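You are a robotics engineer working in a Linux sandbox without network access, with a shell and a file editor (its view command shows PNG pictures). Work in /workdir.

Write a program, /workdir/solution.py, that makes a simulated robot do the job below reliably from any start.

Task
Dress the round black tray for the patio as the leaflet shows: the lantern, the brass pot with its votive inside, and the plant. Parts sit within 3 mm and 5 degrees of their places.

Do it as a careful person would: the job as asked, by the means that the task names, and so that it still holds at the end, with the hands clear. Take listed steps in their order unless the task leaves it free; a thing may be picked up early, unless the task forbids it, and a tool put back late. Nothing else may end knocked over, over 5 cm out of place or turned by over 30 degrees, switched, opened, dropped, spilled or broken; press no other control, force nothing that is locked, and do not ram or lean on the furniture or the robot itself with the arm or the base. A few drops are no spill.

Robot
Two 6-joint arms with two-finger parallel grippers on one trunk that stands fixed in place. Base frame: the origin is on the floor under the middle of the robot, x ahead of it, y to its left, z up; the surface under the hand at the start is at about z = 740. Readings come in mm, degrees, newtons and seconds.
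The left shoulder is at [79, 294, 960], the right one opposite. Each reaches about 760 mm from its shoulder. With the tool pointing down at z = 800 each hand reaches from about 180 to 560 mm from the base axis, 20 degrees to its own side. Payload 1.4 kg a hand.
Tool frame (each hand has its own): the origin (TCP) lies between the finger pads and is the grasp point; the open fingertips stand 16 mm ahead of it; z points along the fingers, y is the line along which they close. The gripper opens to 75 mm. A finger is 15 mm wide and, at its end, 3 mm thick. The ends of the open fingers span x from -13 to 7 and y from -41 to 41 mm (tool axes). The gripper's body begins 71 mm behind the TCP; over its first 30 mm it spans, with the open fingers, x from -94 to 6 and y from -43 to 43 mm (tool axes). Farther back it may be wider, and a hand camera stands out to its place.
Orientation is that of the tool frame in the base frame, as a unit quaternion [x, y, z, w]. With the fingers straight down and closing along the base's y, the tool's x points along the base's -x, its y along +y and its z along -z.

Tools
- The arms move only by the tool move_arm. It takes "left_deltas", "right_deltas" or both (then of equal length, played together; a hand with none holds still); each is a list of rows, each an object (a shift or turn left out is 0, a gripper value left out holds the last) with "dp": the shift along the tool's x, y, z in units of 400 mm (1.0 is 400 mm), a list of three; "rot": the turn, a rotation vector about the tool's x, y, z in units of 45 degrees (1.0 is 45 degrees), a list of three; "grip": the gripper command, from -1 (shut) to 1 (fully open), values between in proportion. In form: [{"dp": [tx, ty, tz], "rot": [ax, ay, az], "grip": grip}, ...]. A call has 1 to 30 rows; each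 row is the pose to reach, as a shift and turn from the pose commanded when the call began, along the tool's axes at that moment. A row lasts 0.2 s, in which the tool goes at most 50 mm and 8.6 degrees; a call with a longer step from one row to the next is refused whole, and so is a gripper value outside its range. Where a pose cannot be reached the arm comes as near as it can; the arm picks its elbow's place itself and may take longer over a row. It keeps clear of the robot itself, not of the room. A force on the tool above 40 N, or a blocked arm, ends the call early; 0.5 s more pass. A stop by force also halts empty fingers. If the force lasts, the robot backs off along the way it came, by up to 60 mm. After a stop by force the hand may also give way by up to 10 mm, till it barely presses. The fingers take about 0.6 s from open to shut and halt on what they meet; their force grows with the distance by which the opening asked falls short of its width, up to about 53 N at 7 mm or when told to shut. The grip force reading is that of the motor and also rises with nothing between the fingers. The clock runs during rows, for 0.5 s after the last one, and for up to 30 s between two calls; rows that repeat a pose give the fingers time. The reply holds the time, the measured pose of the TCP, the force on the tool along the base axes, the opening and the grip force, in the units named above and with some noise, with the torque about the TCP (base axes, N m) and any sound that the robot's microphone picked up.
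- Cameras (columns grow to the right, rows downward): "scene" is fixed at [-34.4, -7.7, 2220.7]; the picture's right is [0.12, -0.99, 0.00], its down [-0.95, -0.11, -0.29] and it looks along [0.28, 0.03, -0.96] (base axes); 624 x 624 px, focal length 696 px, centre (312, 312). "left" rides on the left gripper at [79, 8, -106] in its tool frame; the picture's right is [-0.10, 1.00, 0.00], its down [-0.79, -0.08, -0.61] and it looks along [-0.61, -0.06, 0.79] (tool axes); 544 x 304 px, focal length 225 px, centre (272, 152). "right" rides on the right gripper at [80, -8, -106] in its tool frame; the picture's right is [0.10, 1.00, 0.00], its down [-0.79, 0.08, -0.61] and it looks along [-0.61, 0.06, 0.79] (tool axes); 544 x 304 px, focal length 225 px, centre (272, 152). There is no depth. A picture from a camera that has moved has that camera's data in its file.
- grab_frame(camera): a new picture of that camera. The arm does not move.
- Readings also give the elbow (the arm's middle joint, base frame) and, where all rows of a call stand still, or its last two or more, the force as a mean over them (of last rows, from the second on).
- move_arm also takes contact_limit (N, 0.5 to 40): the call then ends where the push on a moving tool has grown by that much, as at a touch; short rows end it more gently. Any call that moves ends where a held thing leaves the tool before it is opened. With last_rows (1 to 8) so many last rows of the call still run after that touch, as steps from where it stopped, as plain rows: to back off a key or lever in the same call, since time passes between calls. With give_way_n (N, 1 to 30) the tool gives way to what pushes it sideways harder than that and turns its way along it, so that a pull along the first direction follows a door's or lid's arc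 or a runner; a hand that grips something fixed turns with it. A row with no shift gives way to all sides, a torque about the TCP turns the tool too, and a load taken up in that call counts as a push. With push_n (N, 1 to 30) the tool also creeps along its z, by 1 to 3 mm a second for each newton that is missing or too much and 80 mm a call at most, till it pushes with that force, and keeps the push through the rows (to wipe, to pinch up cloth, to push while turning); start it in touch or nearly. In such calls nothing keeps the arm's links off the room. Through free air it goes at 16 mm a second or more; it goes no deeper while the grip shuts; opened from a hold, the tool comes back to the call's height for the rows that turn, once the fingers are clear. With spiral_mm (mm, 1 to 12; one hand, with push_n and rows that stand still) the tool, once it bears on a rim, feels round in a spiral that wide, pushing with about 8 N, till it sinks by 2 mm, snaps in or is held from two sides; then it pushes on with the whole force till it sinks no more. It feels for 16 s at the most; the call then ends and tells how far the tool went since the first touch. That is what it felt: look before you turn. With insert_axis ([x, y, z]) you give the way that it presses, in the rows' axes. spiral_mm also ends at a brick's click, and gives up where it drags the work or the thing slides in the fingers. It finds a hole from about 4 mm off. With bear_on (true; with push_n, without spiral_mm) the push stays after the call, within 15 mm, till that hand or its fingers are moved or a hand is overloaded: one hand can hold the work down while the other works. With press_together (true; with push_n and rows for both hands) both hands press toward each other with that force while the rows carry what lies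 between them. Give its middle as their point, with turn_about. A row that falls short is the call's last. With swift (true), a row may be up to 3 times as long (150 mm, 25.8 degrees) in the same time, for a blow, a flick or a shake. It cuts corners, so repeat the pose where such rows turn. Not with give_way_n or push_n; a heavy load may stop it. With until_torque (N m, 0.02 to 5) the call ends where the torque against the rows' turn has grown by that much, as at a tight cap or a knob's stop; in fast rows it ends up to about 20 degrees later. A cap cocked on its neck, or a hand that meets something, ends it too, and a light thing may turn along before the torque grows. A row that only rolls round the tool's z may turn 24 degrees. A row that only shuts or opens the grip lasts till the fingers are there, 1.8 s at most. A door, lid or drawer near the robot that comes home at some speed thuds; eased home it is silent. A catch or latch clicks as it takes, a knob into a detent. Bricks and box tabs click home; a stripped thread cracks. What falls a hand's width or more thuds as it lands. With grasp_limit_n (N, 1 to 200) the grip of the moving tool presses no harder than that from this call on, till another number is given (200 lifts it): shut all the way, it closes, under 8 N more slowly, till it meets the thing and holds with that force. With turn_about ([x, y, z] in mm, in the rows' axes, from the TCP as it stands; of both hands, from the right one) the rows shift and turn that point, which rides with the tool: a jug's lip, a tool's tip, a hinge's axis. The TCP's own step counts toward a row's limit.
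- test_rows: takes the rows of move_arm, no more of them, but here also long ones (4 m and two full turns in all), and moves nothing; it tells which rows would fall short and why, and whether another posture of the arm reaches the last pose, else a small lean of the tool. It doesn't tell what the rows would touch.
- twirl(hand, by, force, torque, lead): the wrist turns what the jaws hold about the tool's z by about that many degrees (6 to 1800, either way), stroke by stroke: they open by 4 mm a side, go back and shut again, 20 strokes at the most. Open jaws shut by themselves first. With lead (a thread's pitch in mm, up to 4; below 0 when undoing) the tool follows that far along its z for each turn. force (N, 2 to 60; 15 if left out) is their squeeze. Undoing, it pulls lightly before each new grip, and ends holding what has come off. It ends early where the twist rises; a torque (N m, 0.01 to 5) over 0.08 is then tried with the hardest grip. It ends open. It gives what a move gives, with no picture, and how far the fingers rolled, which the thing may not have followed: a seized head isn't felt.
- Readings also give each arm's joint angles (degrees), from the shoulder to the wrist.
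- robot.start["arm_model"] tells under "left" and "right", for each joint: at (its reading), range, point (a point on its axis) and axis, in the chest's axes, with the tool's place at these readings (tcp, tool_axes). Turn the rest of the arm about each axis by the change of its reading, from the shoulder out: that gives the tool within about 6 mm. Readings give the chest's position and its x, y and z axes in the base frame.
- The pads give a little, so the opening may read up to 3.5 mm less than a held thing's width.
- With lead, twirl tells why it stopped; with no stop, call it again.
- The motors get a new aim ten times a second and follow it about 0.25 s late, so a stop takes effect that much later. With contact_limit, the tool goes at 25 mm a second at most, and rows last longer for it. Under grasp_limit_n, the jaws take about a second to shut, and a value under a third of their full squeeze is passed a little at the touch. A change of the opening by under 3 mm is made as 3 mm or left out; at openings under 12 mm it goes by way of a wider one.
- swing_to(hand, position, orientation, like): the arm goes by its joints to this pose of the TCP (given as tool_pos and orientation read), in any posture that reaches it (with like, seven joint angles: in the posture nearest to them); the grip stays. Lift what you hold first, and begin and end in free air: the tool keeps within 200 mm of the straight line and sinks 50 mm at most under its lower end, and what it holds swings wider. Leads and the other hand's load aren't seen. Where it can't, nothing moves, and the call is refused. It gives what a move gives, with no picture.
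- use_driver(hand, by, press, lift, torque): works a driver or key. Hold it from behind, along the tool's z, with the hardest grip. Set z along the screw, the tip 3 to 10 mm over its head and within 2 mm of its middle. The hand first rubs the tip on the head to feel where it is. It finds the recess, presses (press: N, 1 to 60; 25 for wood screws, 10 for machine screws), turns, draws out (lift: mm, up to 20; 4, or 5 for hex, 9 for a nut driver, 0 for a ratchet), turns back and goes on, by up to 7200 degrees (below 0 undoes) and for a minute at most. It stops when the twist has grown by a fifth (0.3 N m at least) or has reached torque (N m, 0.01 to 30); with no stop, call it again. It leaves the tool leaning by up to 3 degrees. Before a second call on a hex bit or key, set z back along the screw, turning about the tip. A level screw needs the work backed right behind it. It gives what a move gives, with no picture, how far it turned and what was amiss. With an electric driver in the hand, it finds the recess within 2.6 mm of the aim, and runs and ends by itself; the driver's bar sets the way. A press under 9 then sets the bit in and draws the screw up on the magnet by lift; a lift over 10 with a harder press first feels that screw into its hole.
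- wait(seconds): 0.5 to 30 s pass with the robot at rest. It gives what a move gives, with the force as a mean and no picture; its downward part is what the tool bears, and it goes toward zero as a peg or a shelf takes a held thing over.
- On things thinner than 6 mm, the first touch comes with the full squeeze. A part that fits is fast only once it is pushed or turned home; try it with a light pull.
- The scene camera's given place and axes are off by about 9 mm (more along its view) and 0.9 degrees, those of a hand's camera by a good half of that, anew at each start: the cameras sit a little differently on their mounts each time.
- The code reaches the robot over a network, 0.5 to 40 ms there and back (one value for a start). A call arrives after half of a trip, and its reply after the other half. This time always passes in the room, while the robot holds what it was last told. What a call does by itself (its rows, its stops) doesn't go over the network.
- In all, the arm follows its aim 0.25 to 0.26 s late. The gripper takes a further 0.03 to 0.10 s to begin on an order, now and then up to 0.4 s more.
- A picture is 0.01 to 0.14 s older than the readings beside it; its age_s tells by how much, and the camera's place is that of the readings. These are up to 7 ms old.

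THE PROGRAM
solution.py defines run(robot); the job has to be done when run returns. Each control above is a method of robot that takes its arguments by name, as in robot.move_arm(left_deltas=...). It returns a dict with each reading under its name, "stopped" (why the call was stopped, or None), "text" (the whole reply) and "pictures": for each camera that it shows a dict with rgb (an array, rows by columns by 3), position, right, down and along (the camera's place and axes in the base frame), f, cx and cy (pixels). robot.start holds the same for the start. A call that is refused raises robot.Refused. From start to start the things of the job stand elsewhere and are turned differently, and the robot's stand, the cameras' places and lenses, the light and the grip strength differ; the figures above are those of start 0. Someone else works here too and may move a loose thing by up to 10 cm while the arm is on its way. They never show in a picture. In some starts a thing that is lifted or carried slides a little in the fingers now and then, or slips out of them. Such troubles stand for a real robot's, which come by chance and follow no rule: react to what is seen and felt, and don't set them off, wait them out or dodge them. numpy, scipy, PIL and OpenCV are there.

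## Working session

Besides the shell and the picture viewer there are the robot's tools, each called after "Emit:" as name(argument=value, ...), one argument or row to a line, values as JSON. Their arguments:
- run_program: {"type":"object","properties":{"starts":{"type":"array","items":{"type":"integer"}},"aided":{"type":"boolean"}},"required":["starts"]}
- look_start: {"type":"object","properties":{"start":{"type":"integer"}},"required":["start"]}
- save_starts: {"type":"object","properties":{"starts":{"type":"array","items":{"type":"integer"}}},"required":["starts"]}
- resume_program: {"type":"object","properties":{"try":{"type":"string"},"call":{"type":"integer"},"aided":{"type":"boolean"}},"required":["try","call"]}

Start 0 reads:
time_s: 0.0
left_tool_pos: [342.1, 201.1, 954.2]
left_orientation: [0.004, 1.0, 0.002, 0.005]
left_contact_force: [0.2, 0.5, 0.1]
left_ft_torque: [-0.01, 0.01, -0.01]
left_width: 75.0
left_grasp_force: 0.1
left_joint angles: [17.1, 14.8, 0.0, 93.5, 71.1, 90.4, 16.6]
left_elbow: [143.8, 274.0, 1215.0]
right_tool_pos: [316.8, -98.6, 955.6]
right_orientation: [-0.007, 1.0, 0.011, 0.0]
right_contact_force: [-0.4, 0.0, 0.7]
right_ft_torque: [0.02, 0.0, -0.01]
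right_width: 75.0
right_grasp_force: 0.0
right_joint angles: [33.4, 19.3, 0.0, 87.5, 72.5, 88.9, 32.6]
right_elbow: [149.9, -241.0, 1208.9]
chest position: [0.1, 0.0, 960.2]
chest axes: [[1.0, 0.0, 0.0], [0.0, 1.0, 0.0], [0.0, 0.0, 1.0]]
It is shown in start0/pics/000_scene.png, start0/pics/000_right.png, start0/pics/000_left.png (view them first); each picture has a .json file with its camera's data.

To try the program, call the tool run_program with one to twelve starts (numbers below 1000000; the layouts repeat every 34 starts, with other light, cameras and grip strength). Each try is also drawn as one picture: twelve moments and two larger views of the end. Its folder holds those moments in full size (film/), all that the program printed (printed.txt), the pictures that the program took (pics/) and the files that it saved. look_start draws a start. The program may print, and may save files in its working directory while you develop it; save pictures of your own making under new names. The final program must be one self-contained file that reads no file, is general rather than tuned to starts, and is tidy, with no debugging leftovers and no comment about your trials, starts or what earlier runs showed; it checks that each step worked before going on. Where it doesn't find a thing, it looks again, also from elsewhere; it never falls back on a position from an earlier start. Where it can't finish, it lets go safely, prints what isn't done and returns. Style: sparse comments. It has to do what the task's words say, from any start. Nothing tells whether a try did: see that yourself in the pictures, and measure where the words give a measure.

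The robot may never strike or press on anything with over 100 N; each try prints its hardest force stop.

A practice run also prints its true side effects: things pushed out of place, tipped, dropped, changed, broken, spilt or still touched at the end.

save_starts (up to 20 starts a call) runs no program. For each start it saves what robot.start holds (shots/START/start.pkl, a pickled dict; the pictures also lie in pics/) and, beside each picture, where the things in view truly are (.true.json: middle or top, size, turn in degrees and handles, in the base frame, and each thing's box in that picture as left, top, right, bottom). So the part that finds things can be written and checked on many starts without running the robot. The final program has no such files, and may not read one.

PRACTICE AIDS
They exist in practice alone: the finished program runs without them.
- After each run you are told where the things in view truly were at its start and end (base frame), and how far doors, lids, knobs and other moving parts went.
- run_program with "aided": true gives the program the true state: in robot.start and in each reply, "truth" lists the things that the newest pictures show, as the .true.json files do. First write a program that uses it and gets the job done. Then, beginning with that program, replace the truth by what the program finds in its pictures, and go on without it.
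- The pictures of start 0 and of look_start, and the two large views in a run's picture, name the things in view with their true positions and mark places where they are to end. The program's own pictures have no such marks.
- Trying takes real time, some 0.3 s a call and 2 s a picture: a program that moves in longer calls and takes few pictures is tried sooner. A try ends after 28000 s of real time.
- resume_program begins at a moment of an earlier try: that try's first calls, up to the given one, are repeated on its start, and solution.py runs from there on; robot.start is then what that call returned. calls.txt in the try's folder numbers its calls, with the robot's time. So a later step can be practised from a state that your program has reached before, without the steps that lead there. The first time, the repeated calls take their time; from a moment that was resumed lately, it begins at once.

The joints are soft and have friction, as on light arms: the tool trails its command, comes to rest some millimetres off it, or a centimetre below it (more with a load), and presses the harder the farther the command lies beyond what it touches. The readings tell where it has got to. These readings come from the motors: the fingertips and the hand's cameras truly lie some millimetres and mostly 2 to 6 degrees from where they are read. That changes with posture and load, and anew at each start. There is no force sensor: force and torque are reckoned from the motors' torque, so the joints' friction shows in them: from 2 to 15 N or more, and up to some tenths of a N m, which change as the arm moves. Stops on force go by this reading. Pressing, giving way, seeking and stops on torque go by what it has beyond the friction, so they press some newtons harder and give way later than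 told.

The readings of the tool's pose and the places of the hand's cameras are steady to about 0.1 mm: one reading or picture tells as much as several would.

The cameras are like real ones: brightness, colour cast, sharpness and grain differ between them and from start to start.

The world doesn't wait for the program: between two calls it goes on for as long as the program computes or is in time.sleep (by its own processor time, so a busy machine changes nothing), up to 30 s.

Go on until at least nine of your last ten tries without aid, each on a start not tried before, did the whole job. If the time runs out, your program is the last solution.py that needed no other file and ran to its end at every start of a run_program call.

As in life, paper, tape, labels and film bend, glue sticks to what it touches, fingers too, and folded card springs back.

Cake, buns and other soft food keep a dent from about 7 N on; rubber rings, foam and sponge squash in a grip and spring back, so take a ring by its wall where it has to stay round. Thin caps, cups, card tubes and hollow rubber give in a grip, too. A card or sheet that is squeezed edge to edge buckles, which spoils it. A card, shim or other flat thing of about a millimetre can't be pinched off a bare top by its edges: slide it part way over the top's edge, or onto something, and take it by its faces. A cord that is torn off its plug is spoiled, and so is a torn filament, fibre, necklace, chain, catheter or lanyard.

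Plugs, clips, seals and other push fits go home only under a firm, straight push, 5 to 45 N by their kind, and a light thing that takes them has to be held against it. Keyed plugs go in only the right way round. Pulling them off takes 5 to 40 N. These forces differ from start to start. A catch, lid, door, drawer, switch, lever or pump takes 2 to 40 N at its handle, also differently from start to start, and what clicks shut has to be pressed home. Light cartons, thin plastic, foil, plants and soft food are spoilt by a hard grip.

```bash
cd /workdir; ls -laR . | head -50; cat start0/pics/*.json; nproc; free -g; python3 -c "import cv2,scipy,numpy;print(cv2.__version__,scipy.__version__,numpy.__version__)"
```

```text
.:
total 16
drwxr-xr-x  4 agent agent 4096 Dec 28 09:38 .
drwxr-xr-x 22 root  root  4096 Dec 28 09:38 ..
drwxr-xr-x  2 agent agent 4096 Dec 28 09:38 pics
drwxr-xr-x  3 agent agent 4096 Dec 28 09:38 start0

./pics:
total 8
drwxr-xr-x 2 agent agent 4096 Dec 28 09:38 .
drwxr-xr-x 4 agent agent 4096 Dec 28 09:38 ..

./start0:
total 12
drwxr-xr-x 3 agent agent 4096 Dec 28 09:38 .
drwxr-xr-x 4 agent agent 4096 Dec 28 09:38 ..
drwxr-xr-x 2 agent agent 4096 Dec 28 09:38 pics

./start0/pics:
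total 1108
drwxr-xr-x 2 agent agent   4096 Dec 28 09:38 .
drwxr-xr-x 3 agent agent   4096 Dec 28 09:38 ..
-rw-r--r-- 1 agent agent    197 Jan  1  1970 000_left.json
-rw-r--r-- 1 agent agent 277604 Jan  1  1970 000_left.png
-rw-r--r-- 1 agent agent    197 Jan  1  1970 000_right.json
-rw-r--r-- 1 agent agent 256044 Jan  1  1970 000_right.png
-rw-r--r-- 1 agent agent    193 Jan  1  1970 000_scene.json
-rw-r--r-- 1 agent agent 574098 Jan  1  1970 000_scene.png
{"position": [262.3, 209.1, 1059.1], "right": [0.1079, 0.9942, 0.0046], "down": [0.7806, -0.0875, 0.6189], "along": [0.6157, -0.0632, -0.7854], "f": 224.7, "cx": 272.0, "cy": 152.0, "age_s": 0.047}{"position": [238.3, -109.9, 1061.7], "right": [-0.1109, 0.9936, 0.0225], "down": [0.7862, 0.0738, 0.6134], "along": [0.6078, 0.0857, -0.7894], "f": 224.7, "cx": 272.0, "cy": 152.0, "age_s": 0.037}{"position": [-34.4, -7.7, 2220.7], "right": [0.1164, -0.9932, 0.0], "down": [-0.952, -0.1115, -0.2851], "along": [0.2832, 0.0332, -0.9585], "f": 696.3, "cx": 312.0, "cy": 312.0, "age_s": 0.05}2
               total        used        free      shared  buff/cache   available
Mem:               3           0           3           0           0           3
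Swap:              0           0           0
4.12.0 1.16.1 2.3.5
```

View /workdir/start0/pics/000_scene.png

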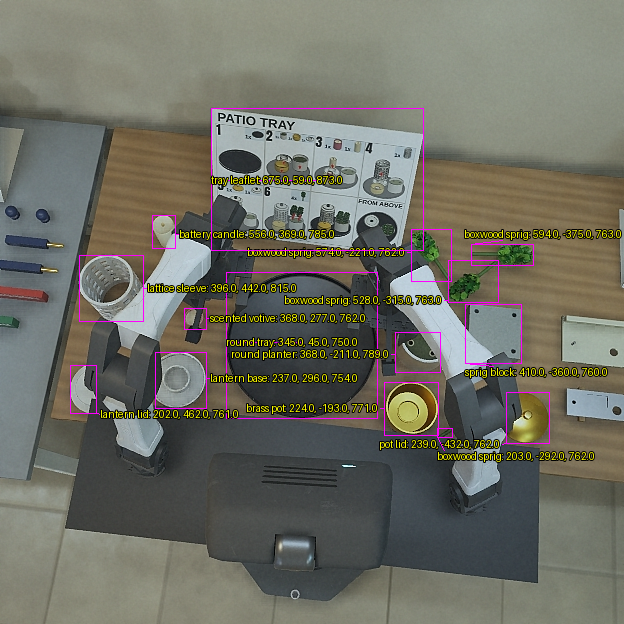

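View /workdir/start0/pics/000_right.png

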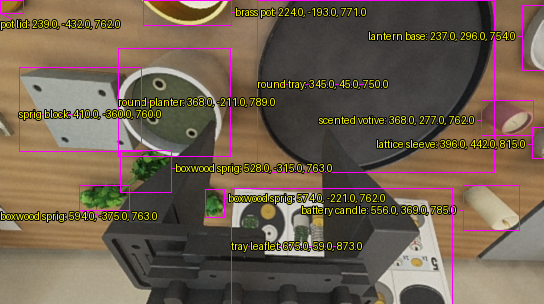

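View /workdir/start0/pics/000_left.png

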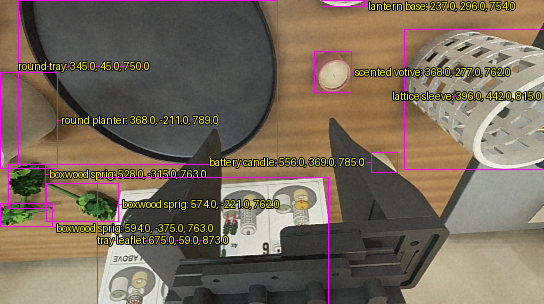

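Emit:
save_starts(
  starts=[0,1,2,3,4,5,6,7,8,9,10,11,12,13,14,15,16,17,18,19],
)

```text
shots/0: start.pkl, pics/000_scene.true.json, pics/000_right.true.json, pics/000_left.true.json
shots/1: start.pkl, pics/000_scene.true.json, pics/000_right.true.json, pics/000_left.true.json
shots/2: start.pkl, pics/000_scene.true.json, pics/000_right.true.json, pics/000_left.true.json
shots/3: start.pkl, pics/000_scene.true.json, pics/000_right.true.json, pics/000_left.true.json
shots/4: start.pkl, pics/000_scene.true.json, pics/000_right.true.json, pics/000_left.true.json
shots/5: start.pkl, pics/000_scene.true.json, pics/000_right.true.json, pics/000_left.true.json
shots/6: start.pkl, pics/000_scene.true.json, pics/000_right.true.json, pics/000_left.true.json
shots/7: start.pkl, pics/000_scene.true.json, pics/000_right.true.json, pics/000_left.true.json
shots/8: start.pkl, pics/000_scene.true.json, pics/000_right.true.json, pics/000_left.true.json
shots/9: start.pkl, pics/000_scene.true.json, pics/000_right.true.json, pics/000_left.true.json
shots/10: start.pkl, pics/000_scene.true.json, pics/000_right.true.json, pics/000_left.true.json
shots/11: start.pkl, pics/000_scene.true.json, pics/000_right.true.json, pics/000_left.true.json
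shots/12: start.pkl, pics/000_scene.true.json, pics/000_right.true.json, pics/000_left.true.json
shots/13: start.pkl, pics/000_scene.true.json, pics/000_right.true.json, pics/000_left.true.json
shots/14: start.pkl, pics/000_scene.true.json, pics/000_right.true.json, pics/000_left.true.json
shots/15: start.pkl, pics/000_scene.true.json, pics/000_right.true.json, pics/000_left.true.json
shots/16: start.pkl, pics/000_scene.true.json, pics/000_right.true.json, pics/000_left.true.json
shots/17: start.pkl, pics/000_scene.true.json, pics/000_right.true.json, pics/000_left.true.json
shots/18: start.pkl, pics/000_scene.true.json, pics/000_right.true.json, pics/000_left.true.json
shots/19: start.pkl, pics/000_scene.true.json, pics/000_right.true.json, pics/000_left.true.json
```

```bash
cd /workdir; ls -R shots | head -40; cat shots/0/pics/*scene.true.json
```

```text
shots:
0
1
10
11
12
13
14
15
16
17
18
19
2
3
4
5
6
7
8
9

shots/0:
pics
start.pkl

shots/0/pics:
000_left.json
000_left.png
000_left.true.json
000_right.json
000_right.png
000_right.true.json
000_scene.json
000_scene.png
000_scene.true.json

shots/1:
pics
start.pkl
{"time_s": 0.0, "things": [{"name": "round tray", "centre": [345.0, 45.0, 750.0], "size": [322.0, 322.0, 21.0], "yaw": -90.0, "tilt": 0, "foot_top_z": [740.0, 761.0], "box": [226, 272, 377, 418]}, {"name": "lantern base", "centre": [237.0, 296.0, 754.0], "size": [119.0, 119.0, 28.0], "yaw": -89.0, "tilt": 0, "foot_top_z": [740.0, 768.0], "box": [155, 352, 206, 408]}, {"name": "battery candle", "centre": [556.0, 369.0, 785.0], "size": [46.0, 46.0, 90.0], "yaw": -37.0, "tilt": 0, "foot_top_z": [740.0, 830.0], "box": [152, 215, 175, 248]}, {"name": "lattice sleeve", "centre": [396.0, 442.0, 815.0], "size": [108.0, 108.0, 150.0], "yaw": -142.0, "tilt": 0, "foot_top_z":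 [740.0, 890.0], "box": [79, 255, 143, 321]}, {"name": "lantern lid", "centre": [202.0, 462.0, 761.0], "size": [110.0, 110.0, 43.0], "yaw": -90.0, "tilt": 0, "foot_top_z": [740.0, 783.0], "box": [70, 365, 96, 413]}, {"name": "brass pot", "centre": [224.0, -193.0, 771.0], "size": [106.0, 106.0, 62.0], "yaw": 2.0, "tilt": 0, "foot_top_z": [740.0, 802.0], "box": [384, 382, 438, 435]}, {"name": "scented votive", "centre": [368.0, 277.0, 762.0], "size": [40.0, 40.0, 44.0], "yaw": 28.0, "tilt": 0, "foot_top_z": [740.0, 784.0], "box": [184, 308, 206, 329]}, {"name": "pot lid", "centre": [239.0, -432.0, 762.0], "size": [105.0, 105.0, 45.0], "yaw": -163.0, "tilt": 0, "foot_top_z": [740.0, 785.0], "box": [506, 392, 549, 443]}, {"name": "round planter", "centre": [368.0, -211.0, 789.0], "size": [112.0, 112.0, 98.0], "yaw": -21.0, "tilt": 0, "foot_top_z": [740.0, 838.0], "box": [395, 332, 440, 372]}, {"name": "boxwood sprig", "centre": [594.0, -375.0, 763.0], "size": [45.0, 45.0, 138.0], "yaw": 6.0, "tilt": 90, "foot_top_z": [733.0, 792.0], "box": [471, 244, 533, 265]}, {"name": "boxwood sprig", "centre": [574.0, -221.0, 762.0], "size": [45.0, 45.0, 138.0], "yaw": 127.0, "tilt": 90, "foot_top_z": [740.0, 785.0], "box": [411, 229, 451, 281]}, {"name": "boxwood sprig", "centre": [203.0, -292.0, 762.0], "size": [45.0, 45.0, 138.0], "yaw": 39.0, "tilt": 90, "foot_top_z": [740.0, 785.0], "box": [437, 428, 452, 437]}, {"name": "boxwood sprig", "centre": [528.0, -315.0, 763.0], "size": [45.0, 45.0, 138.0], "yaw": -135.0, "tilt": 90, "foot_top_z": [737.0, 788.0], "box": [448, 260, 498, 302]}, {"name": "sprig block", "centre": [410.0, -360.0, 760.0], "size": [110.0, 110.0, 40.0], "yaw": -90.0, "tilt": 0, "foot_top_z": [740.0, 780.0], "box": [465, 304, 521, 363]}, {"name": "tray leaflet", "centre":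 [675.0, 59.0, 873.0], "size": [420.0, 193.0, 265.0], "yaw": -91.0, "tilt": 0, "foot_top_z": [740.0, 1005.0], "box": [211, 108, 423, 250]}]}
```

```bash
cd /workdir; cat > tools_m.py <<'E'
from PIL import Image
import sys
def mont(files,out,cols,scale=1.0,crop=None):
    ims=[Image.open(f).convert('RGB') for f in files]
    if crop: ims=[i.crop(crop) for i in ims]
    if scale!=1: ims=[i.resize((int(i.width*scale),int(i.height*scale)),Image.LANCZOS) for i in ims]
    w=max(i.width for i in ims);h=max(i.height for i in ims)
    M=Image.new('RGB',(w*cols,h*((len(ims)+cols-1)//cols)))
    for k,i in enumerate(ims): M.paste(i,((k%cols)*w,(k//cols)*h))
    M.save(out)
E
python3 -c "
from tools_m import *
mont([f'shots/{i}/pics/000_scene.png' for i in range(0,6)],'pics/m0.png',2,1.5,(0,60,624,500))
mont([f'shots/{i}/pics/000_scene.png' for i in range(0,1)],'pics/m1.png',1,6,(200,100,440,260))
import pickle
s=pickle.load(open('shots/0/start.pkl','rb'))
for k,v in s.items():
    if k!='pictures': print(k,v)
print({k:{a:b for a,b in v.items() if a!='rgb'} for k,v in s['pictures'].items()})
"
```

```text
stopped None
text time_s: 0.0
left_tool_pos: [342.1, 201.1, 954.2]
left_orientation: [0.004, 1.0, 0.002, 0.005]
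left_contact_force: [0.2, 0.5, 0.1]
left_ft_torque: [-0.01, 0.01, -0.01]
left_width: 75.0
left_grasp_force: 0.1
left_joint angles: [17.1, 14.8, 0.0, 93.5, 71.1, 90.4, 16.6]
left_elbow: [143.8, 274.0, 1215.0]
right_tool_pos: [316.8, -98.6, 955.6]
right_orientation: [-0.007, 1.0, 0.011, 0.0]
right_contact_force: [-0.4, 0.0, 0.7]
right_ft_torque: [0.02, 0.0, -0.01]
right_width: 75.0
right_grasp_force: 0.0
right_joint angles: [33.4, 19.3, 0.0, 87.5, 72.5, 88.9, 32.6]
right_elbow: [149.9, -241.0, 1208.9]
chest position: [0.1, 0.0, 960.2]
chest axes: [[1.0, 0.0, 0.0], [0.0, 1.0, 0.0], [0.0, 0.0, 1.0]]
time_s 0.0
left_tool_pos [342.1, 201.1, 954.2]
left_orientation [0.004, 1.0, 0.002, 0.005]
left_contact_force [0.2, 0.5, 0.1]
left_ft_torque [-0.01, 0.01, -0.01]
left_width 75.0
left_grasp_force 0.1
left_joint angles [17.1, 14.8, 0.0, 93.5, 71.1, 90.4, 16.6]
left_elbow [143.8, 274.0, 1215.0]
right_tool_pos [316.8, -98.6, 955.6]
right_orientation [-0.007, 1.0, 0.011, 0.0]
right_contact_force [-0.4, 0.0, 0.7]
right_ft_torque [0.02, 0.0, -0.01]
right_width 75.0
right_grasp_force 0.0
right_joint angles [33.4, 19.3, 0.0, 87.5, 72.5, 88.9, 32.6]
right_elbow [149.9, -241.0, 1208.9]
chest position [0.1, 0.0, 960.2]
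chest axes [[1.0, 0.0, 0.0], [0.0, 1.0, 0.0], [0.0, 0.0, 1.0]]
arm_model {'left': {'at': [17.09, 14.83, 0.0, 93.55, 71.14, 90.38, 16.57], 'range': [[-148.0, 173.0], [-88.0, 118.0], [0.0, 0.0], [2.0, 175.0], [-88.0, 88.0], [2.0, 178.0], [-118.0, 118.0]], 'point': [[60.0, 300.0, -40.9], [79.1, 294.1, 0.0], [79.1, 294.1, 0.0], [143.7, 274.2, 255.2], [384.0, 200.3, 234.9], [422.4, 188.6, 161.2], [385.0, 200.3, 125.6]], 'axis': [[0.0, 0.0, -1.0], [0.294, 0.9558, 0.0], [0.0, 0.0, 0.0], [0.294, 0.9558, 0.0], [0.294, 0.9558, 0.0], [0.9558, -0.2939, 0.0083], [-0.0099, -0.0039, 0.9999]], 'slides': [False, False, False, False, False, False, False], 'tcp': [342.3, 201.2, -5.8], 'tool_axes': [[-0.9999, 0.0092, -0.0099], [0.0091, 1.0, 0.004], [0.0099, 0.0039, -0.9999]]}, 'right': {'at': [33.4, 19.32, 0.0, 87.48, 72.49, 88.91, 32.58], 'range': [[-148.0, 173.0], [-88.0, 118.0], [0.0, 0.0], [2.0, 175.0], [-88.0, 88.0], [2.0, 178.0], [-118.0, 118.0]], 'point': [[60.0, -300.0, -40.9], [76.7, -289.0, 0.0], [76.7, -289.0, 0.0], [149.6, -240.9, 249.1], [359.9, -102.2, 235.8], [393.6, -80.0, 162.2], [360.7, -101.0, 126.5]], 'axis': [[0.0, 0.0, 1.0], [-0.5504, 0.8349, 0.0], [0.0, 0.0, 0.0], [-0.5504, 0.8349, 0.0], [-0.5504, 0.8349, 0.0], [-0.8348, -0.5504, -0.0124], [-0.0002, 0.0227, -0.9997]], 'slides': [False, False, False, False, False, False, False], 'tcp': [316.7, -98.6, -4.5], 'tool_axes': [[-0.9999, -0.0145, -0.0002], [-0.0145, 0.9996, 0.0227], [-0.0002, 0.0227, -0.9997]]}}
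{'scene': {'position': array([ -34.4,   -7.7, 2220.7]), 'right': array([ 0.1164, -0.9932,  0.    ]), 'down': array([-0.952 , -0.1115, -0.2851]), 'along': array([ 0.2832,  0.0332, -0.9585]), 'f': 696.3, 'cx': 312.0, 'cy': 312.0, 'age_s': 0.05}, 'right': {'position': array([ 238.3, -109.9, 1061.7]), 'right': array([-0.1109,  0.9936,  0.0225]), 'down': array([0.7862, 0.0738, 0.6134]), 'along': array([ 0.6078,  0.0857, -0.7894]), 'f': 224.7, 'cx': 272.0, 'cy': 152.0, 'age_s': 0.037}, 'left': {'position': array([ 262.3,  209.1, 1059.1]), 'right': array([0.1079, 0.9942, 0.0046]), 'down': array([ 0.7806, -0.0875,  0.6189]), 'along': array([ 0.6157, -0.0632, -0.7854]), 'f': 224.7, 'cx': 272.0, 'cy': 152.0, 'age_s': 0.047}}
```

View /workdir/pics/m0.png

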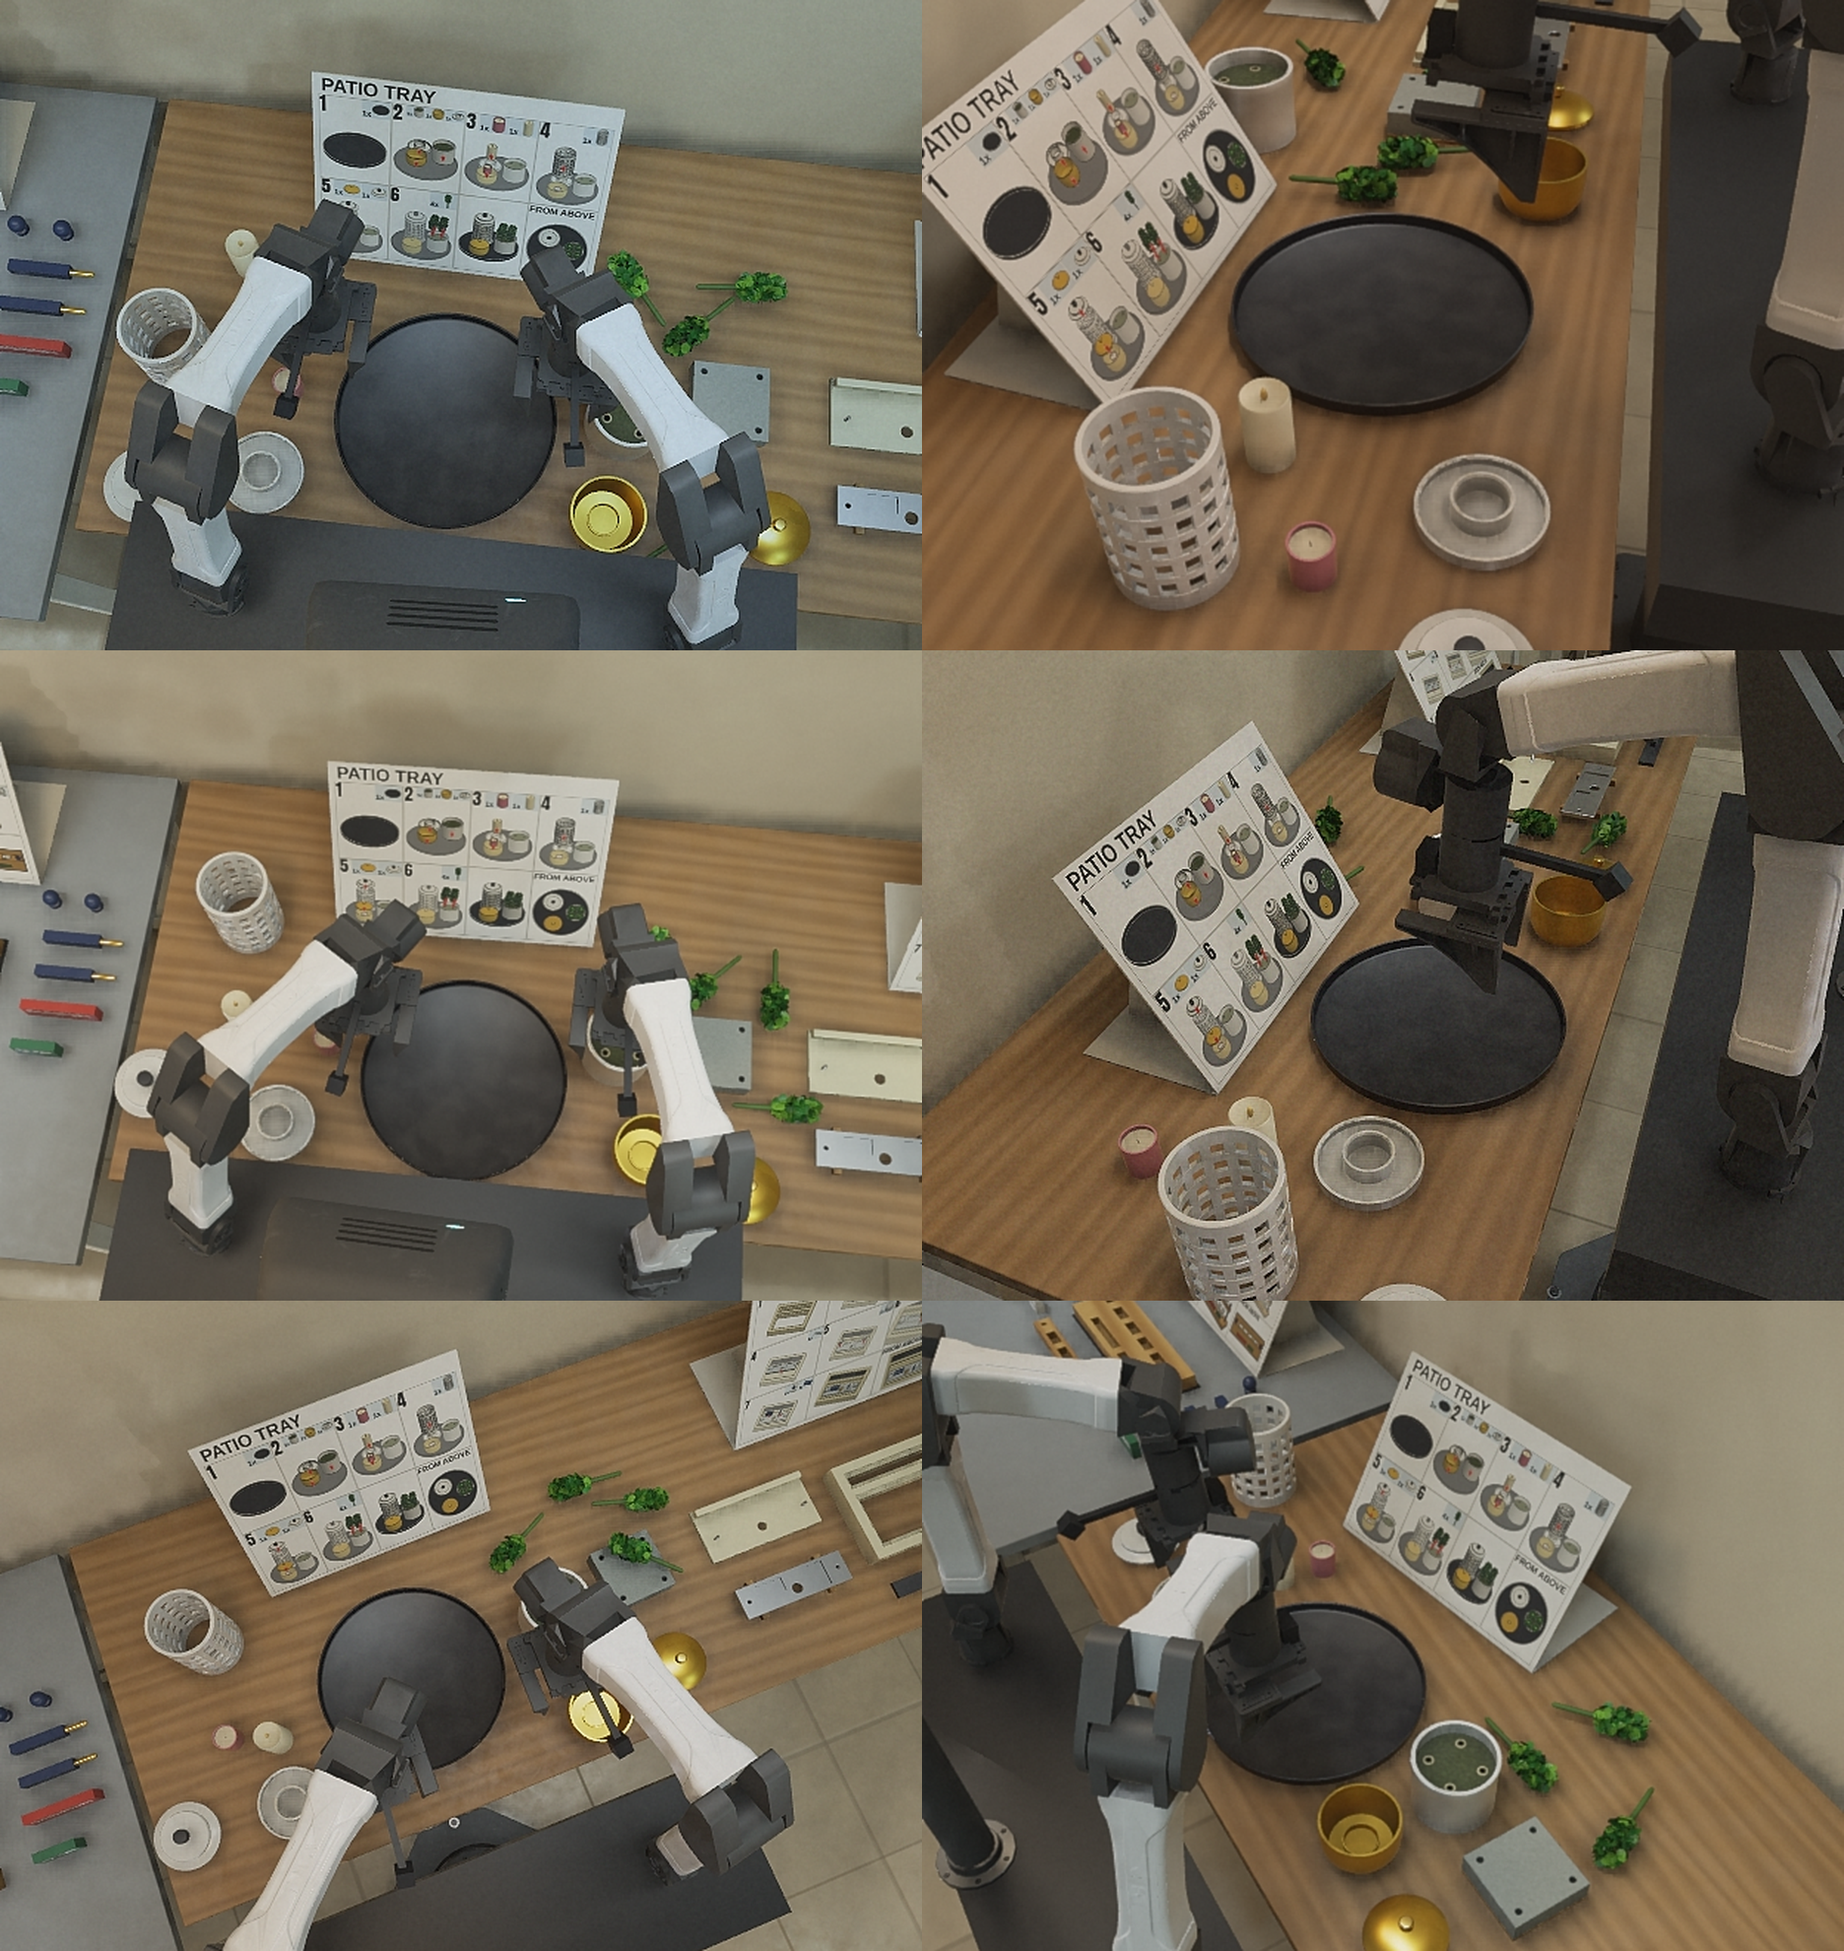

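View /workdir/pics/m1.png

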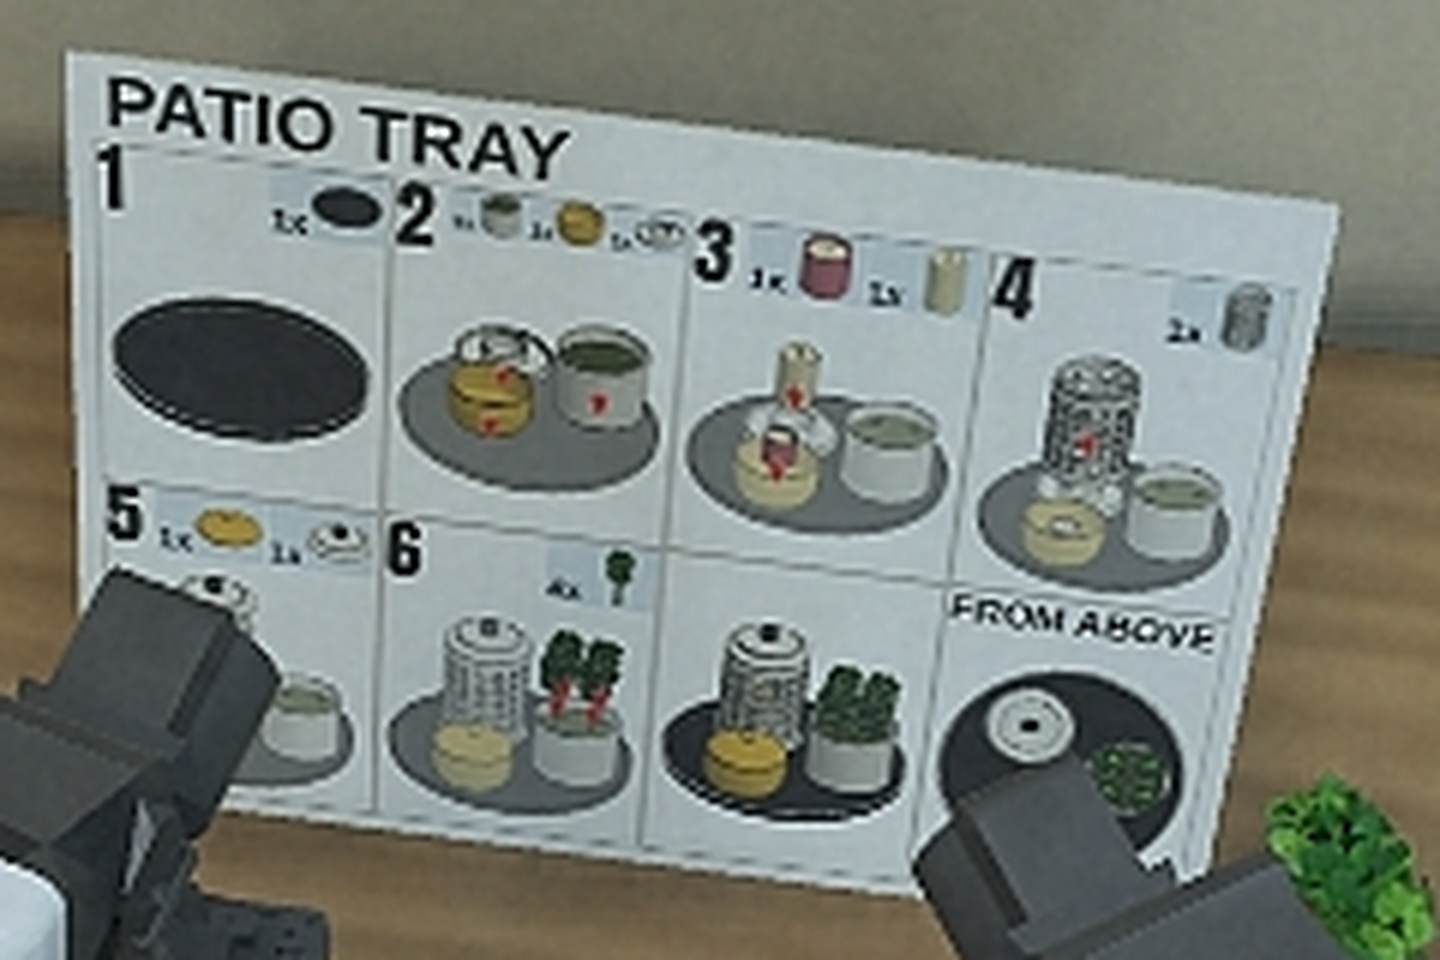

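Emit:
save_starts(
  starts=[20,21,22,23,24,25,26,27,28,29,30,31,32,33,34,35,36,37,38,39],
)

```text
shots/20: start.pkl, pics/000_scene.true.json, pics/000_right.true.json, pics/000_left.true.json
shots/21: start.pkl, pics/000_scene.true.json, pics/000_right.true.json, pics/000_left.true.json
shots/22: start.pkl, pics/000_scene.true.json, pics/000_right.true.json, pics/000_left.true.json
shots/23: start.pkl, pics/000_scene.true.json, pics/000_right.true.json, pics/000_left.true.json
shots/24: start.pkl, pics/000_scene.true.json, pics/000_right.true.json, pics/000_left.true.json
shots/25: start.pkl, pics/000_scene.true.json, pics/000_right.true.json, pics/000_left.true.json
shots/26: start.pkl, pics/000_scene.true.json, pics/000_right.true.json, pics/000_left.true.json
shots/27: start.pkl, pics/000_scene.true.json, pics/000_right.true.json, pics/000_left.true.json
shots/28: start.pkl, pics/000_scene.true.json, pics/000_right.true.json, pics/000_left.true.json
shots/29: start.pkl, pics/000_scene.true.json, pics/000_right.true.json, pics/000_left.true.json
shots/30: start.pkl, pics/000_scene.true.json, pics/000_right.true.json, pics/000_left.true.json
shots/31: start.pkl, pics/000_scene.true.json, pics/000_right.true.json, pics/000_left.true.json
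shots/32: start.pkl, pics/000_scene.true.json, pics/000_right.true.json, pics/000_left.true.json
shots/33: start.pkl, pics/000_scene.true.json, pics/000_right.true.json, pics/000_left.true.json
shots/34: start.pkl, pics/000_scene.true.json, pics/000_right.true.json, pics/000_left.true.json
shots/35: start.pkl, pics/000_scene.true.json, pics/000_right.true.json, pics/000_left.true.json
shots/36: start.pkl, pics/000_scene.true.json, pics/000_right.true.json, pics/000_left.true.json
shots/37: start.pkl, pics/000_scene.true.json, pics/000_right.true.json, pics/000_left.true.json
shots/38: start.pkl, pics/000_scene.true.json, pics/000_right.true.json, pics/000_left.true.json
shots/39: start.pkl, pics/000_scene.true.json, pics/000_right.true.json, pics/000_left.true.json
```

```bash
cd /workdir; cat > tab.py <<'E'
import json,pickle,numpy as np
for i in range(40):
    s=pickle.load(open(f'shots/{i}/start.pkl','rb'))
    T={}
    for c in ['scene','left','right']:
        for t in json.load(open(f'shots/{i}/pics/000_{c}.true.json'))['things']:
            T[(t['name'],tuple(t['centre']))]=t
    p=s['pictures']['scene']
    o=f"{i} cam{np.round(p['position']).astype(int).tolist()} f{p['f']:.0f} "
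    sh={'round tray':'T','lantern base':'B','battery candle':'C','lattice sleeve':'S','lantern lid':'LL','brass pot':'P','scented votive':'V','pot lid':'PL','round planter':'R','sprig block':'K','tray leaflet':'F','boxwood sprig':'s'}
    for (n,c),t in T.items():
        o+=f"{sh.get(n,n)}({c[0]:.0f},{c[1]:.0f}"+(f",{t['foot_top_z'][0]:.0f}" if n=='round tray' else '')+(f",{c[2]:.0f},t{t['tilt']}" if n=='boxwood sprig' and (t['tilt']!=90) else '')+(f",{t['yaw']:.0f}°" if n in('round tray','tray leaflet','boxwood sprig') else '')+") "
    print(o)
E
python3 tab.py
```

```text
0 cam[-34, -8, 2221] f696 T(345,45,740,-90°) B(237,296) C(556,369) S(396,442) LL(202,462) P(224,-193) V(368,277) PL(239,-432) R(368,-211) s(594,-375,6°) s(574,-221,127°) s(203,-292,39°) s(528,-315,-135°) K(410,-360) F(675,59,-91°) 
1 cam[256, 867, 1437] f680 T(443,54,740,-91°) B(298,307) C(500,277) S(545,404) LL(286,465) P(299,-192) V(427,396) PL(300,-413) R(691,-277) s(446,-246,108°) s(536,-154,-86°) s(430,-465,116°) s(656,-466,-140°) face panel(330,-620) panel rest(330,-620) K(460,-360) 
2 cam[-50, -56, 2241] f666 T(338,-26,740,0°) B(239,254) C(402,330) S(569,349) LL(283,460) P(244,-311) V(376,192) PL(209,-465) R(405,-260) s(568,-281,34°) s(532,-402,-136°) s(334,-510,1°) s(529,-506,-91°) K(410,-410) F(672,-2,-89°) 
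3 cam[178, 871, 1468] f567 T(431,102,740,-91°) B(423,347) C(538,384) S(488,506) LL(315,521) P(326,-154) V(649,435) PL(312,-298) R(493,-151) s(773,-304,23°) s(671,-107,765,t89,164°) s(468,-412,-97°) s(326,-405,-15°) face panel(380,-570) panel rest(380,-570) K(510,-310) 
4 cam[233, -48, 1924] f476 T(474,-41,740,-95°) B(351,216) C(460,206) S(662,261) LL(365,397) P(301,-309) V(491,280) PL(332,-474) R(490,-305) s(515,-485,-47°) s(632,-304,-153°) s(690,-458,174°) s(628,-519,-17°) K(507,-465) 
5 cam[53, -751, 1906] f692 T(433,91,740,-90°) B(356,339) C(496,315) S(576,528) LL(351,501) P(367,-156) V(565,300) PL(349,-294) R(505,-160) s(743,-167,40°) s(664,-319,-68°) s(361,-408,43°) s(612,-155,4°) K(510,-310) 
6 cam[-249, 611, 1946] f784 T(351,7,740,-88°) B(275,256) C(359,456) S(425,356) LL(219,402) P(215,-257) V(541,225) PL(253,-406) R(416,-257) s(300,-510,46°) s(518,-344,51°) s(230,-521,-149°) s(570,-478,104°) K(410,-410) day plate(385,620) time plate(320,645) 
7 cam[130, 10, 1909] f542 T(406,144,740,-90°) B(303,437) C(463,392) S(458,547) LL(311,607) P(284,-117) V(661,447) PL(295,-260) R(446,-103) s(642,-126,-122°) s(590,-331,170°) s(318,-370,126°) s(610,-240,-130°) face panel(330,-520) panel rest(330,-520) K(460,-260) 
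8 cam[-428, 1220, 1974] f857 T(347,86,740,-92°) B(265,358) C(425,308) S(447,462) LL(272,527) P(230,-182) V(553,561) PL(254,-366) R(405,-160) s(536,-118,27°) s(534,-339,-142°) s(565,-233,-107°) s(390,-443,-82°) K(404,-342) face panel(280,-570) panel rest(280,-570) 
9 cam[168, 28, 1860] f449 T(418,31,740,-90°) B(364,282) C(469,245) S(668,427) LL(399,444) P(370,-222) V(551,299) PL(306,-354) R(501,-223) s(512,-451,78°) s(352,-455,113°) s(733,-309,13°) s(648,-251,-107°) face panel(380,-620) panel rest(380,-620) letterbox hatch(520,-620) 
10 cam[101, 689, 2010] f747 T(464,-11,740,-89°) B(399,237) C(572,282) S(503,423) LL(336,417) P(307,-270) V(579,199) PL(363,-401) R(478,-264) s(765,-230,105°) s(649,-483,104°) s(637,-265,-155°) s(375,-508,-63°) face panel(380,-670) panel rest(380,-670) K(510,-410) 
11 cam[-894, -1745, 1649] f857 T(359,-62,740,-88°) B(237,196) C(434,166) S(512,330) LL(341,339) P(270,-310) V(514,151) PL(242,-459) R(405,-310) s(503,-260,17°) s(738,-259,-55°) s(575,-555,-171°) s(466,-558,64°) face panel(280,-720) panel rest(280,-720) K(410,-460) 
12 cam[136, 1160, 1732] f800 T(439,154,740,-86°) B(363,412) C(638,525) S(517,521) LL(327,562) P(325,-109) V(553,368) PL(311,-250) R(491,-116) s(699,-191,-112°) s(377,-375,69°) s(423,-280,169°) s(712,-95,-81°) face panel(380,-520) panel rest(380,-520) K(510,-260) 
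13 cam[175, -72, 1877] f517 T(389,90,740,-97°) B(288,352) C(407,317) S(528,412) LL(338,507) P(282,-158) V(599,519) PL(313,-382) R(455,-160) s(624,-167,118°) s(416,-230,779,t69,-107°) s(630,-297,177°) s(558,-374,-3°) face panel(330,-570) panel rest(330,-570) time plate(370,745) 
14 cam[186, 209, 1877] f474 T(414,1,740,-2°) B(285,253) C(407,310) S(619,394) LL(255,411) P(310,-253) V(453,223) PL(293,-404) R(463,-254) s(356,-513,91°) s(703,-391,59°) s(749,-158,152°) s(733,-255,-29°) face panel(330,-670) panel rest(330,-670) K(431,-399) 
15 cam[71, -30, 1899] f534 T(367,38,740,-93°) B(241,297) C(364,468) S(467,366) LL(253,464) P(261,-212) V(358,275) PL(233,-349) R(405,-210) s(253,-466,-132°) s(639,-348,27°) s(514,-265,-36°) s(414,-444,-74°) face panel(280,-620) panel rest(280,-620) letterbox hatch(420,-620) 
16 cam[201, 231, 1889] f482 T(445,45,740,-90°) B(358,301) C(493,256) S(643,416) LL(336,447) P(331,-191) V(490,343) PL(340,-366) R(499,-214) s(525,-385,-29°) s(653,-201,-143°) s(629,-466,-89°) s(649,-317,53°) face panel(380,-620) panel rest(380,-620) K(510,-360) 
17 cam[-559, 794, 2244] f857 T(362,92,740,2°) B(285,334) C(468,586) S(491,465) LL(291,482) P(233,-153) V(393,323) PL(252,-383) R(405,-160) s(304,-263,-71°) s(558,-167,-112°) s(474,-402,-92°) s(548,-307,-168°) face panel(280,-570) letterbox hatch(420,-570) panel rest(280,-570) 
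18 cam[119, -212, 1878] f466 T(434,48,740,-179°) B(312,295) C(488,313) S(526,473) LL(293,465) P(293,-237) V(587,313) PL(330,-366) R(439,-212) s(336,-465,-62°) s(429,-453,46°) s(591,-205,-177°) s(587,-332,-65°) K(460,-360) 
19 cam[-6, 992, 1159] f760 T(376,137,740,-88°) B(227,402) C(364,399) S(416,578) LL(233,547) P(226,-106) V(444,401) PL(251,-259) R(405,-110) s(531,-283,-30°) s(438,-219,815,t2,-94°) s(624,-121,125°) s(434,-372,-86°) face panel(280,-520) panel rest(280,-520) letterbox hatch(420,-520) 
20 cam[-466, -1999, 1721] f857 T(362,-13,740,-90°) B(286,244) C(425,198) S(529,418) LL(249,397) P(265,-280) V(499,267) PL(227,-450) R(405,-260) s(354,-507,-58°) s(502,-205,170°) s(628,-366,22°) s(550,-493,-90°) K(410,-410) F(677,6,-84°) 
21 cam[-96, 600, 2008] f729 T(445,45,740,-90°) B(378,304) C(532,360) S(512,475) LL(359,450) P(343,-228) V(663,330) PL(310,-430) R(479,-211) s(465,-445,51°) s(700,-225,-14°) s(753,-401,26°) s(670,-452,16°) face panel(380,-620) panel rest(380,-620) K(510,-360) 
22 cam[-591, 1703, 2119] f857 T(395,95,740,-90°) B(282,351) C(408,333) S(529,444) LL(304,525) P(269,-139) V(538,335) PL(286,-390) R(459,-160) s(281,-273,97°) s(672,-179,-113°) s(446,-416,-95°) s(641,-351,98°) face panel(330,-570) panel rest(330,-570) letterbox hatch(470,-570) 
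23 cam[23, -924, 1770] f747 T(463,62,740,-90°) B(364,303) C(544,335) S(526,452) LL(373,442) P(341,-204) V(474,274) PL(325,-348) R(496,-187) s(466,-466,83°) s(782,-289,43°) s(354,-462,-47°) s(591,-344,169°) face panel(380,-620) panel rest(380,-620) K(506,-347) 
24 cam[-47, -743, 1970] f750 T(384,57,740,-89°) B(249,302) C(475,307) S(602,412) LL(253,459) P(215,-229) V(401,430) PL(250,-401) R(495,-202) s(392,-274,-94°) s(641,-327,-54°) s(379,-463,-106°) s(386,-193,35°) K(410,-360) letterbox hatch(420,-620) face panel(280,-620) 
25 cam[18, -14, 1472] f320 T(324,-47,740,-88°) B(245,200) C(499,273) S(385,223) LL(238,359) P(250,-309) V(509,378) PL(244,-523) R(398,-311) s(509,-538,91°) s(601,-423,-64°) s(389,-559,44°) s(507,-294,-129°) F(612,-21,-88°) K(410,-460) 
26 cam[148, 794, 1407] f708 T(436,6,740,-91°) B(356,259) C(529,212) S(537,422) LL(265,407) P(292,-253) V(487,287) PL(292,-486) R(455,-260) s(349,-365,10°) s(681,-311,-120°) s(623,-439,-102°) s(432,-521,-116°) face panel(330,-670) panel rest(330,-670) K(460,-410) 
27 cam[56, 26, 1927] f502 T(338,-65,740,-89°) B(260,207) C(397,214) S(486,364) LL(281,355) P(224,-340) V(444,143) PL(224,-482) R(405,-310) s(413,-504,138°) s(439,-416,815,t4,-77°) s(551,-335,-31°) s(586,-531,-40°) K(407,-466) face panel(280,-720) panel rest(280,-720) 
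28 cam[59, 913, 1214] f666 T(364,39,740,-86°) B(277,305) C(489,311) S(402,455) LL(215,443) P(222,-235) V(409,339) PL(220,-398) R(405,-218) s(544,-339,-97°) s(344,-442,-106°) s(445,-473,100°) s(641,-186,-136°) K(418,-353) face panel(280,-620) panel rest(280,-620) 
29 cam[104, 280, 1846] f472 T(324,-9,740,-92°) B(224,245) C(335,305) S(498,379) LL(216,413) P(228,-260) V(519,199) PL(244,-399) R(382,-265) s(269,-519,-110°) s(524,-414,158°) s(493,-207,-174°) s(450,-450,815,t0,-90°) K(410,-410) F(698,6,-94°) 
30 cam[36, -927, 1140] f599 T(345,45,740,-90°) B(212,311) C(497,429) S(403,307) LL(286,472) P(227,-211) V(553,293) PL(222,-348) R(371,-214) s(344,-355,-32°) s(453,-321,815,t3,-90°) s(386,-467,-55°) s(641,-369,-53°) K(410,-360) F(680,-6,-85°) 
31 cam[78, 289, 1888] f508 T(395,145,740,-90°) B(292,409) C(462,368) S(519,515) LL(314,568) P(303,-122) V(548,399) PL(304,-293) R(453,-120) s(598,-325,-4°) s(636,-223,-135°) s(686,-138,-162°) s(552,-445,10°) face panel(330,-520) panel rest(330,-520) letterbox hatch(470,-520) 
32 cam[124, -259, 1860] f568 T(437,-22,740,92°) B(316,235) C(448,211) S(618,359) LL(324,409) P(293,-275) V(572,194) PL(286,-408) R(452,-271) s(559,-469,-143°) s(700,-347,-56°) s(421,-489,156°) s(280,-508,139°) K(439,-443) F(746,-18,-89°) 
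33 cam[125, 824, 1499] f513 T(443,87,740,-91°) B(293,337) C(598,406) S(472,511) LL(278,498) P(283,-163) V(424,315) PL(266,-301) R(450,-167) s(676,-183,162°) s(442,-418,121°) s(420,-263,93°) s(626,-139,-44°) face panel(330,-570) panel rest(330,-570) K(460,-310) 
34 cam[-309, 1874, 2004] f857 T(345,45,740,-90°) B(237,296) C(556,369) S(396,442) LL(202,462) P(224,-193) V(368,277) PL(239,-432) R(368,-211) s(594,-375,6°) s(574,-221,127°) s(203,-292,39°) s(528,-315,-135°) K(410,-360) F(675,59,-91°) 
35 cam[198, 286, 1878] f567 T(443,54,740,-91°) B(298,307) C(500,277) S(545,404) LL(286,465) P(299,-192) V(426,396) PL(300,-413) R(691,-277) s(447,-246,108°) s(536,-154,-86°) s(430,-465,116°) s(656,-465,-139°) face panel(330,-620) panel rest(330,-620) K(460,-360) 
36 cam[62, 216, 1881] f521 T(338,-26,740,0°) B(239,254) C(402,330) S(569,349) LL(283,460) P(244,-311) V(376,192) PL(209,-465) R(405,-260) s(568,-281,34°) s(532,-402,-136°) s(334,-510,1°) s(529,-506,-91°) K(410,-410) face panel(280,-670) panel rest(280,-670) 
37 cam[118, 555, 1743] f549 T(431,102,740,-91°) B(423,347) C(538,384) S(488,506) LL(315,521) P(326,-154) V(649,435) PL(312,-298) R(493,-151) s(773,-304,23°) s(671,-107,765,t89,164°) s(468,-412,-97°) s(326,-405,-15°) face panel(380,-570) panel rest(380,-570) time plate(420,745) 
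38 cam[-218, -1218, 2081] f857 T(474,-41,740,-95°) B(351,216) C(460,206) S(662,261) LL(365,397) P(301,-309) V(491,280) PL(332,-474) R(490,-305) s(515,-485,-47°) s(632,-304,-153°) s(690,-458,174°) s(628,-519,-17°) face panel(380,-720) K(507,-465) panel rest(380,-720) 
39 cam[210, -94, 1870] f549 T(433,90,740,-90°) B(356,339) C(496,315) S(577,528) LL(351,501) P(367,-156) V(565,300) PL(349,-294) R(505,-160) s(743,-167,40°) s(664,-319,-68°) s(361,-408,43°) s(612,-155,4°) face panel(380,-570) panel rest(380,-570) time plate(420,745) 
```

Emit:
look_start(
  start=2,
)

```text
time_s: 0.0
left_tool_pos: [317.8, 102.9, 955.1]
left_orientation: [0.008, 1.0, -0.008, 0.006]
left_contact_force: [-0.1, 0.6, 0.8]
left_ft_torque: [-0.04, -0.04, 0.01]
left_width: 75.0
left_grasp_force: 0.0
left_joint angles: [33.1, 18.7, 0.0, 88.3, 71.9, 89.6, 32.1]
left_elbow: [148.0, 242.8, 1209.9]
right_tool_pos: [324.0, -223.5, 989.1]
right_orientation: [-0.004, 1.0, 0.011, 0.003]
right_contact_force: [0.5, -0.3, 0.5]
right_ft_torque: [0.02, -0.03, 0.02]
right_width: 75.0
right_grasp_force: 0.2
right_joint angles: [13.3, 9.3, 0.0, 92.4, 77.7, 88.8, 13.0]
right_elbow: [121.2, -286.0, 1220.0]
chest position: [-0.2, 0.0, 960.2]
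chest axes: [[1.0, 0.0, 0.0], [0.0, 1.0, 0.0], [0.0, 0.0, 1.0]]
pictures: runs/003_start2/pics/000_scene.png, runs/003_start2/pics/000_right.png, runs/003_start2/pics/000_left.png
```

```bash
cd /workdir; python3 -c "
from tools_m import *
mont([f'shots/{i}/pics/000_scene.png' for i in range(6,22)],'pics/m0.png',4,0.8)
mont([f'shots/{i}/pics/000_scene.png' for i in range(22,38)],'pics/m1.png',4,0.8)
"; ls . pics
```

```text
.:
pics
runs
shots
start0
tab.py
tools_m.py

pics:
m0.png
m1.png
```

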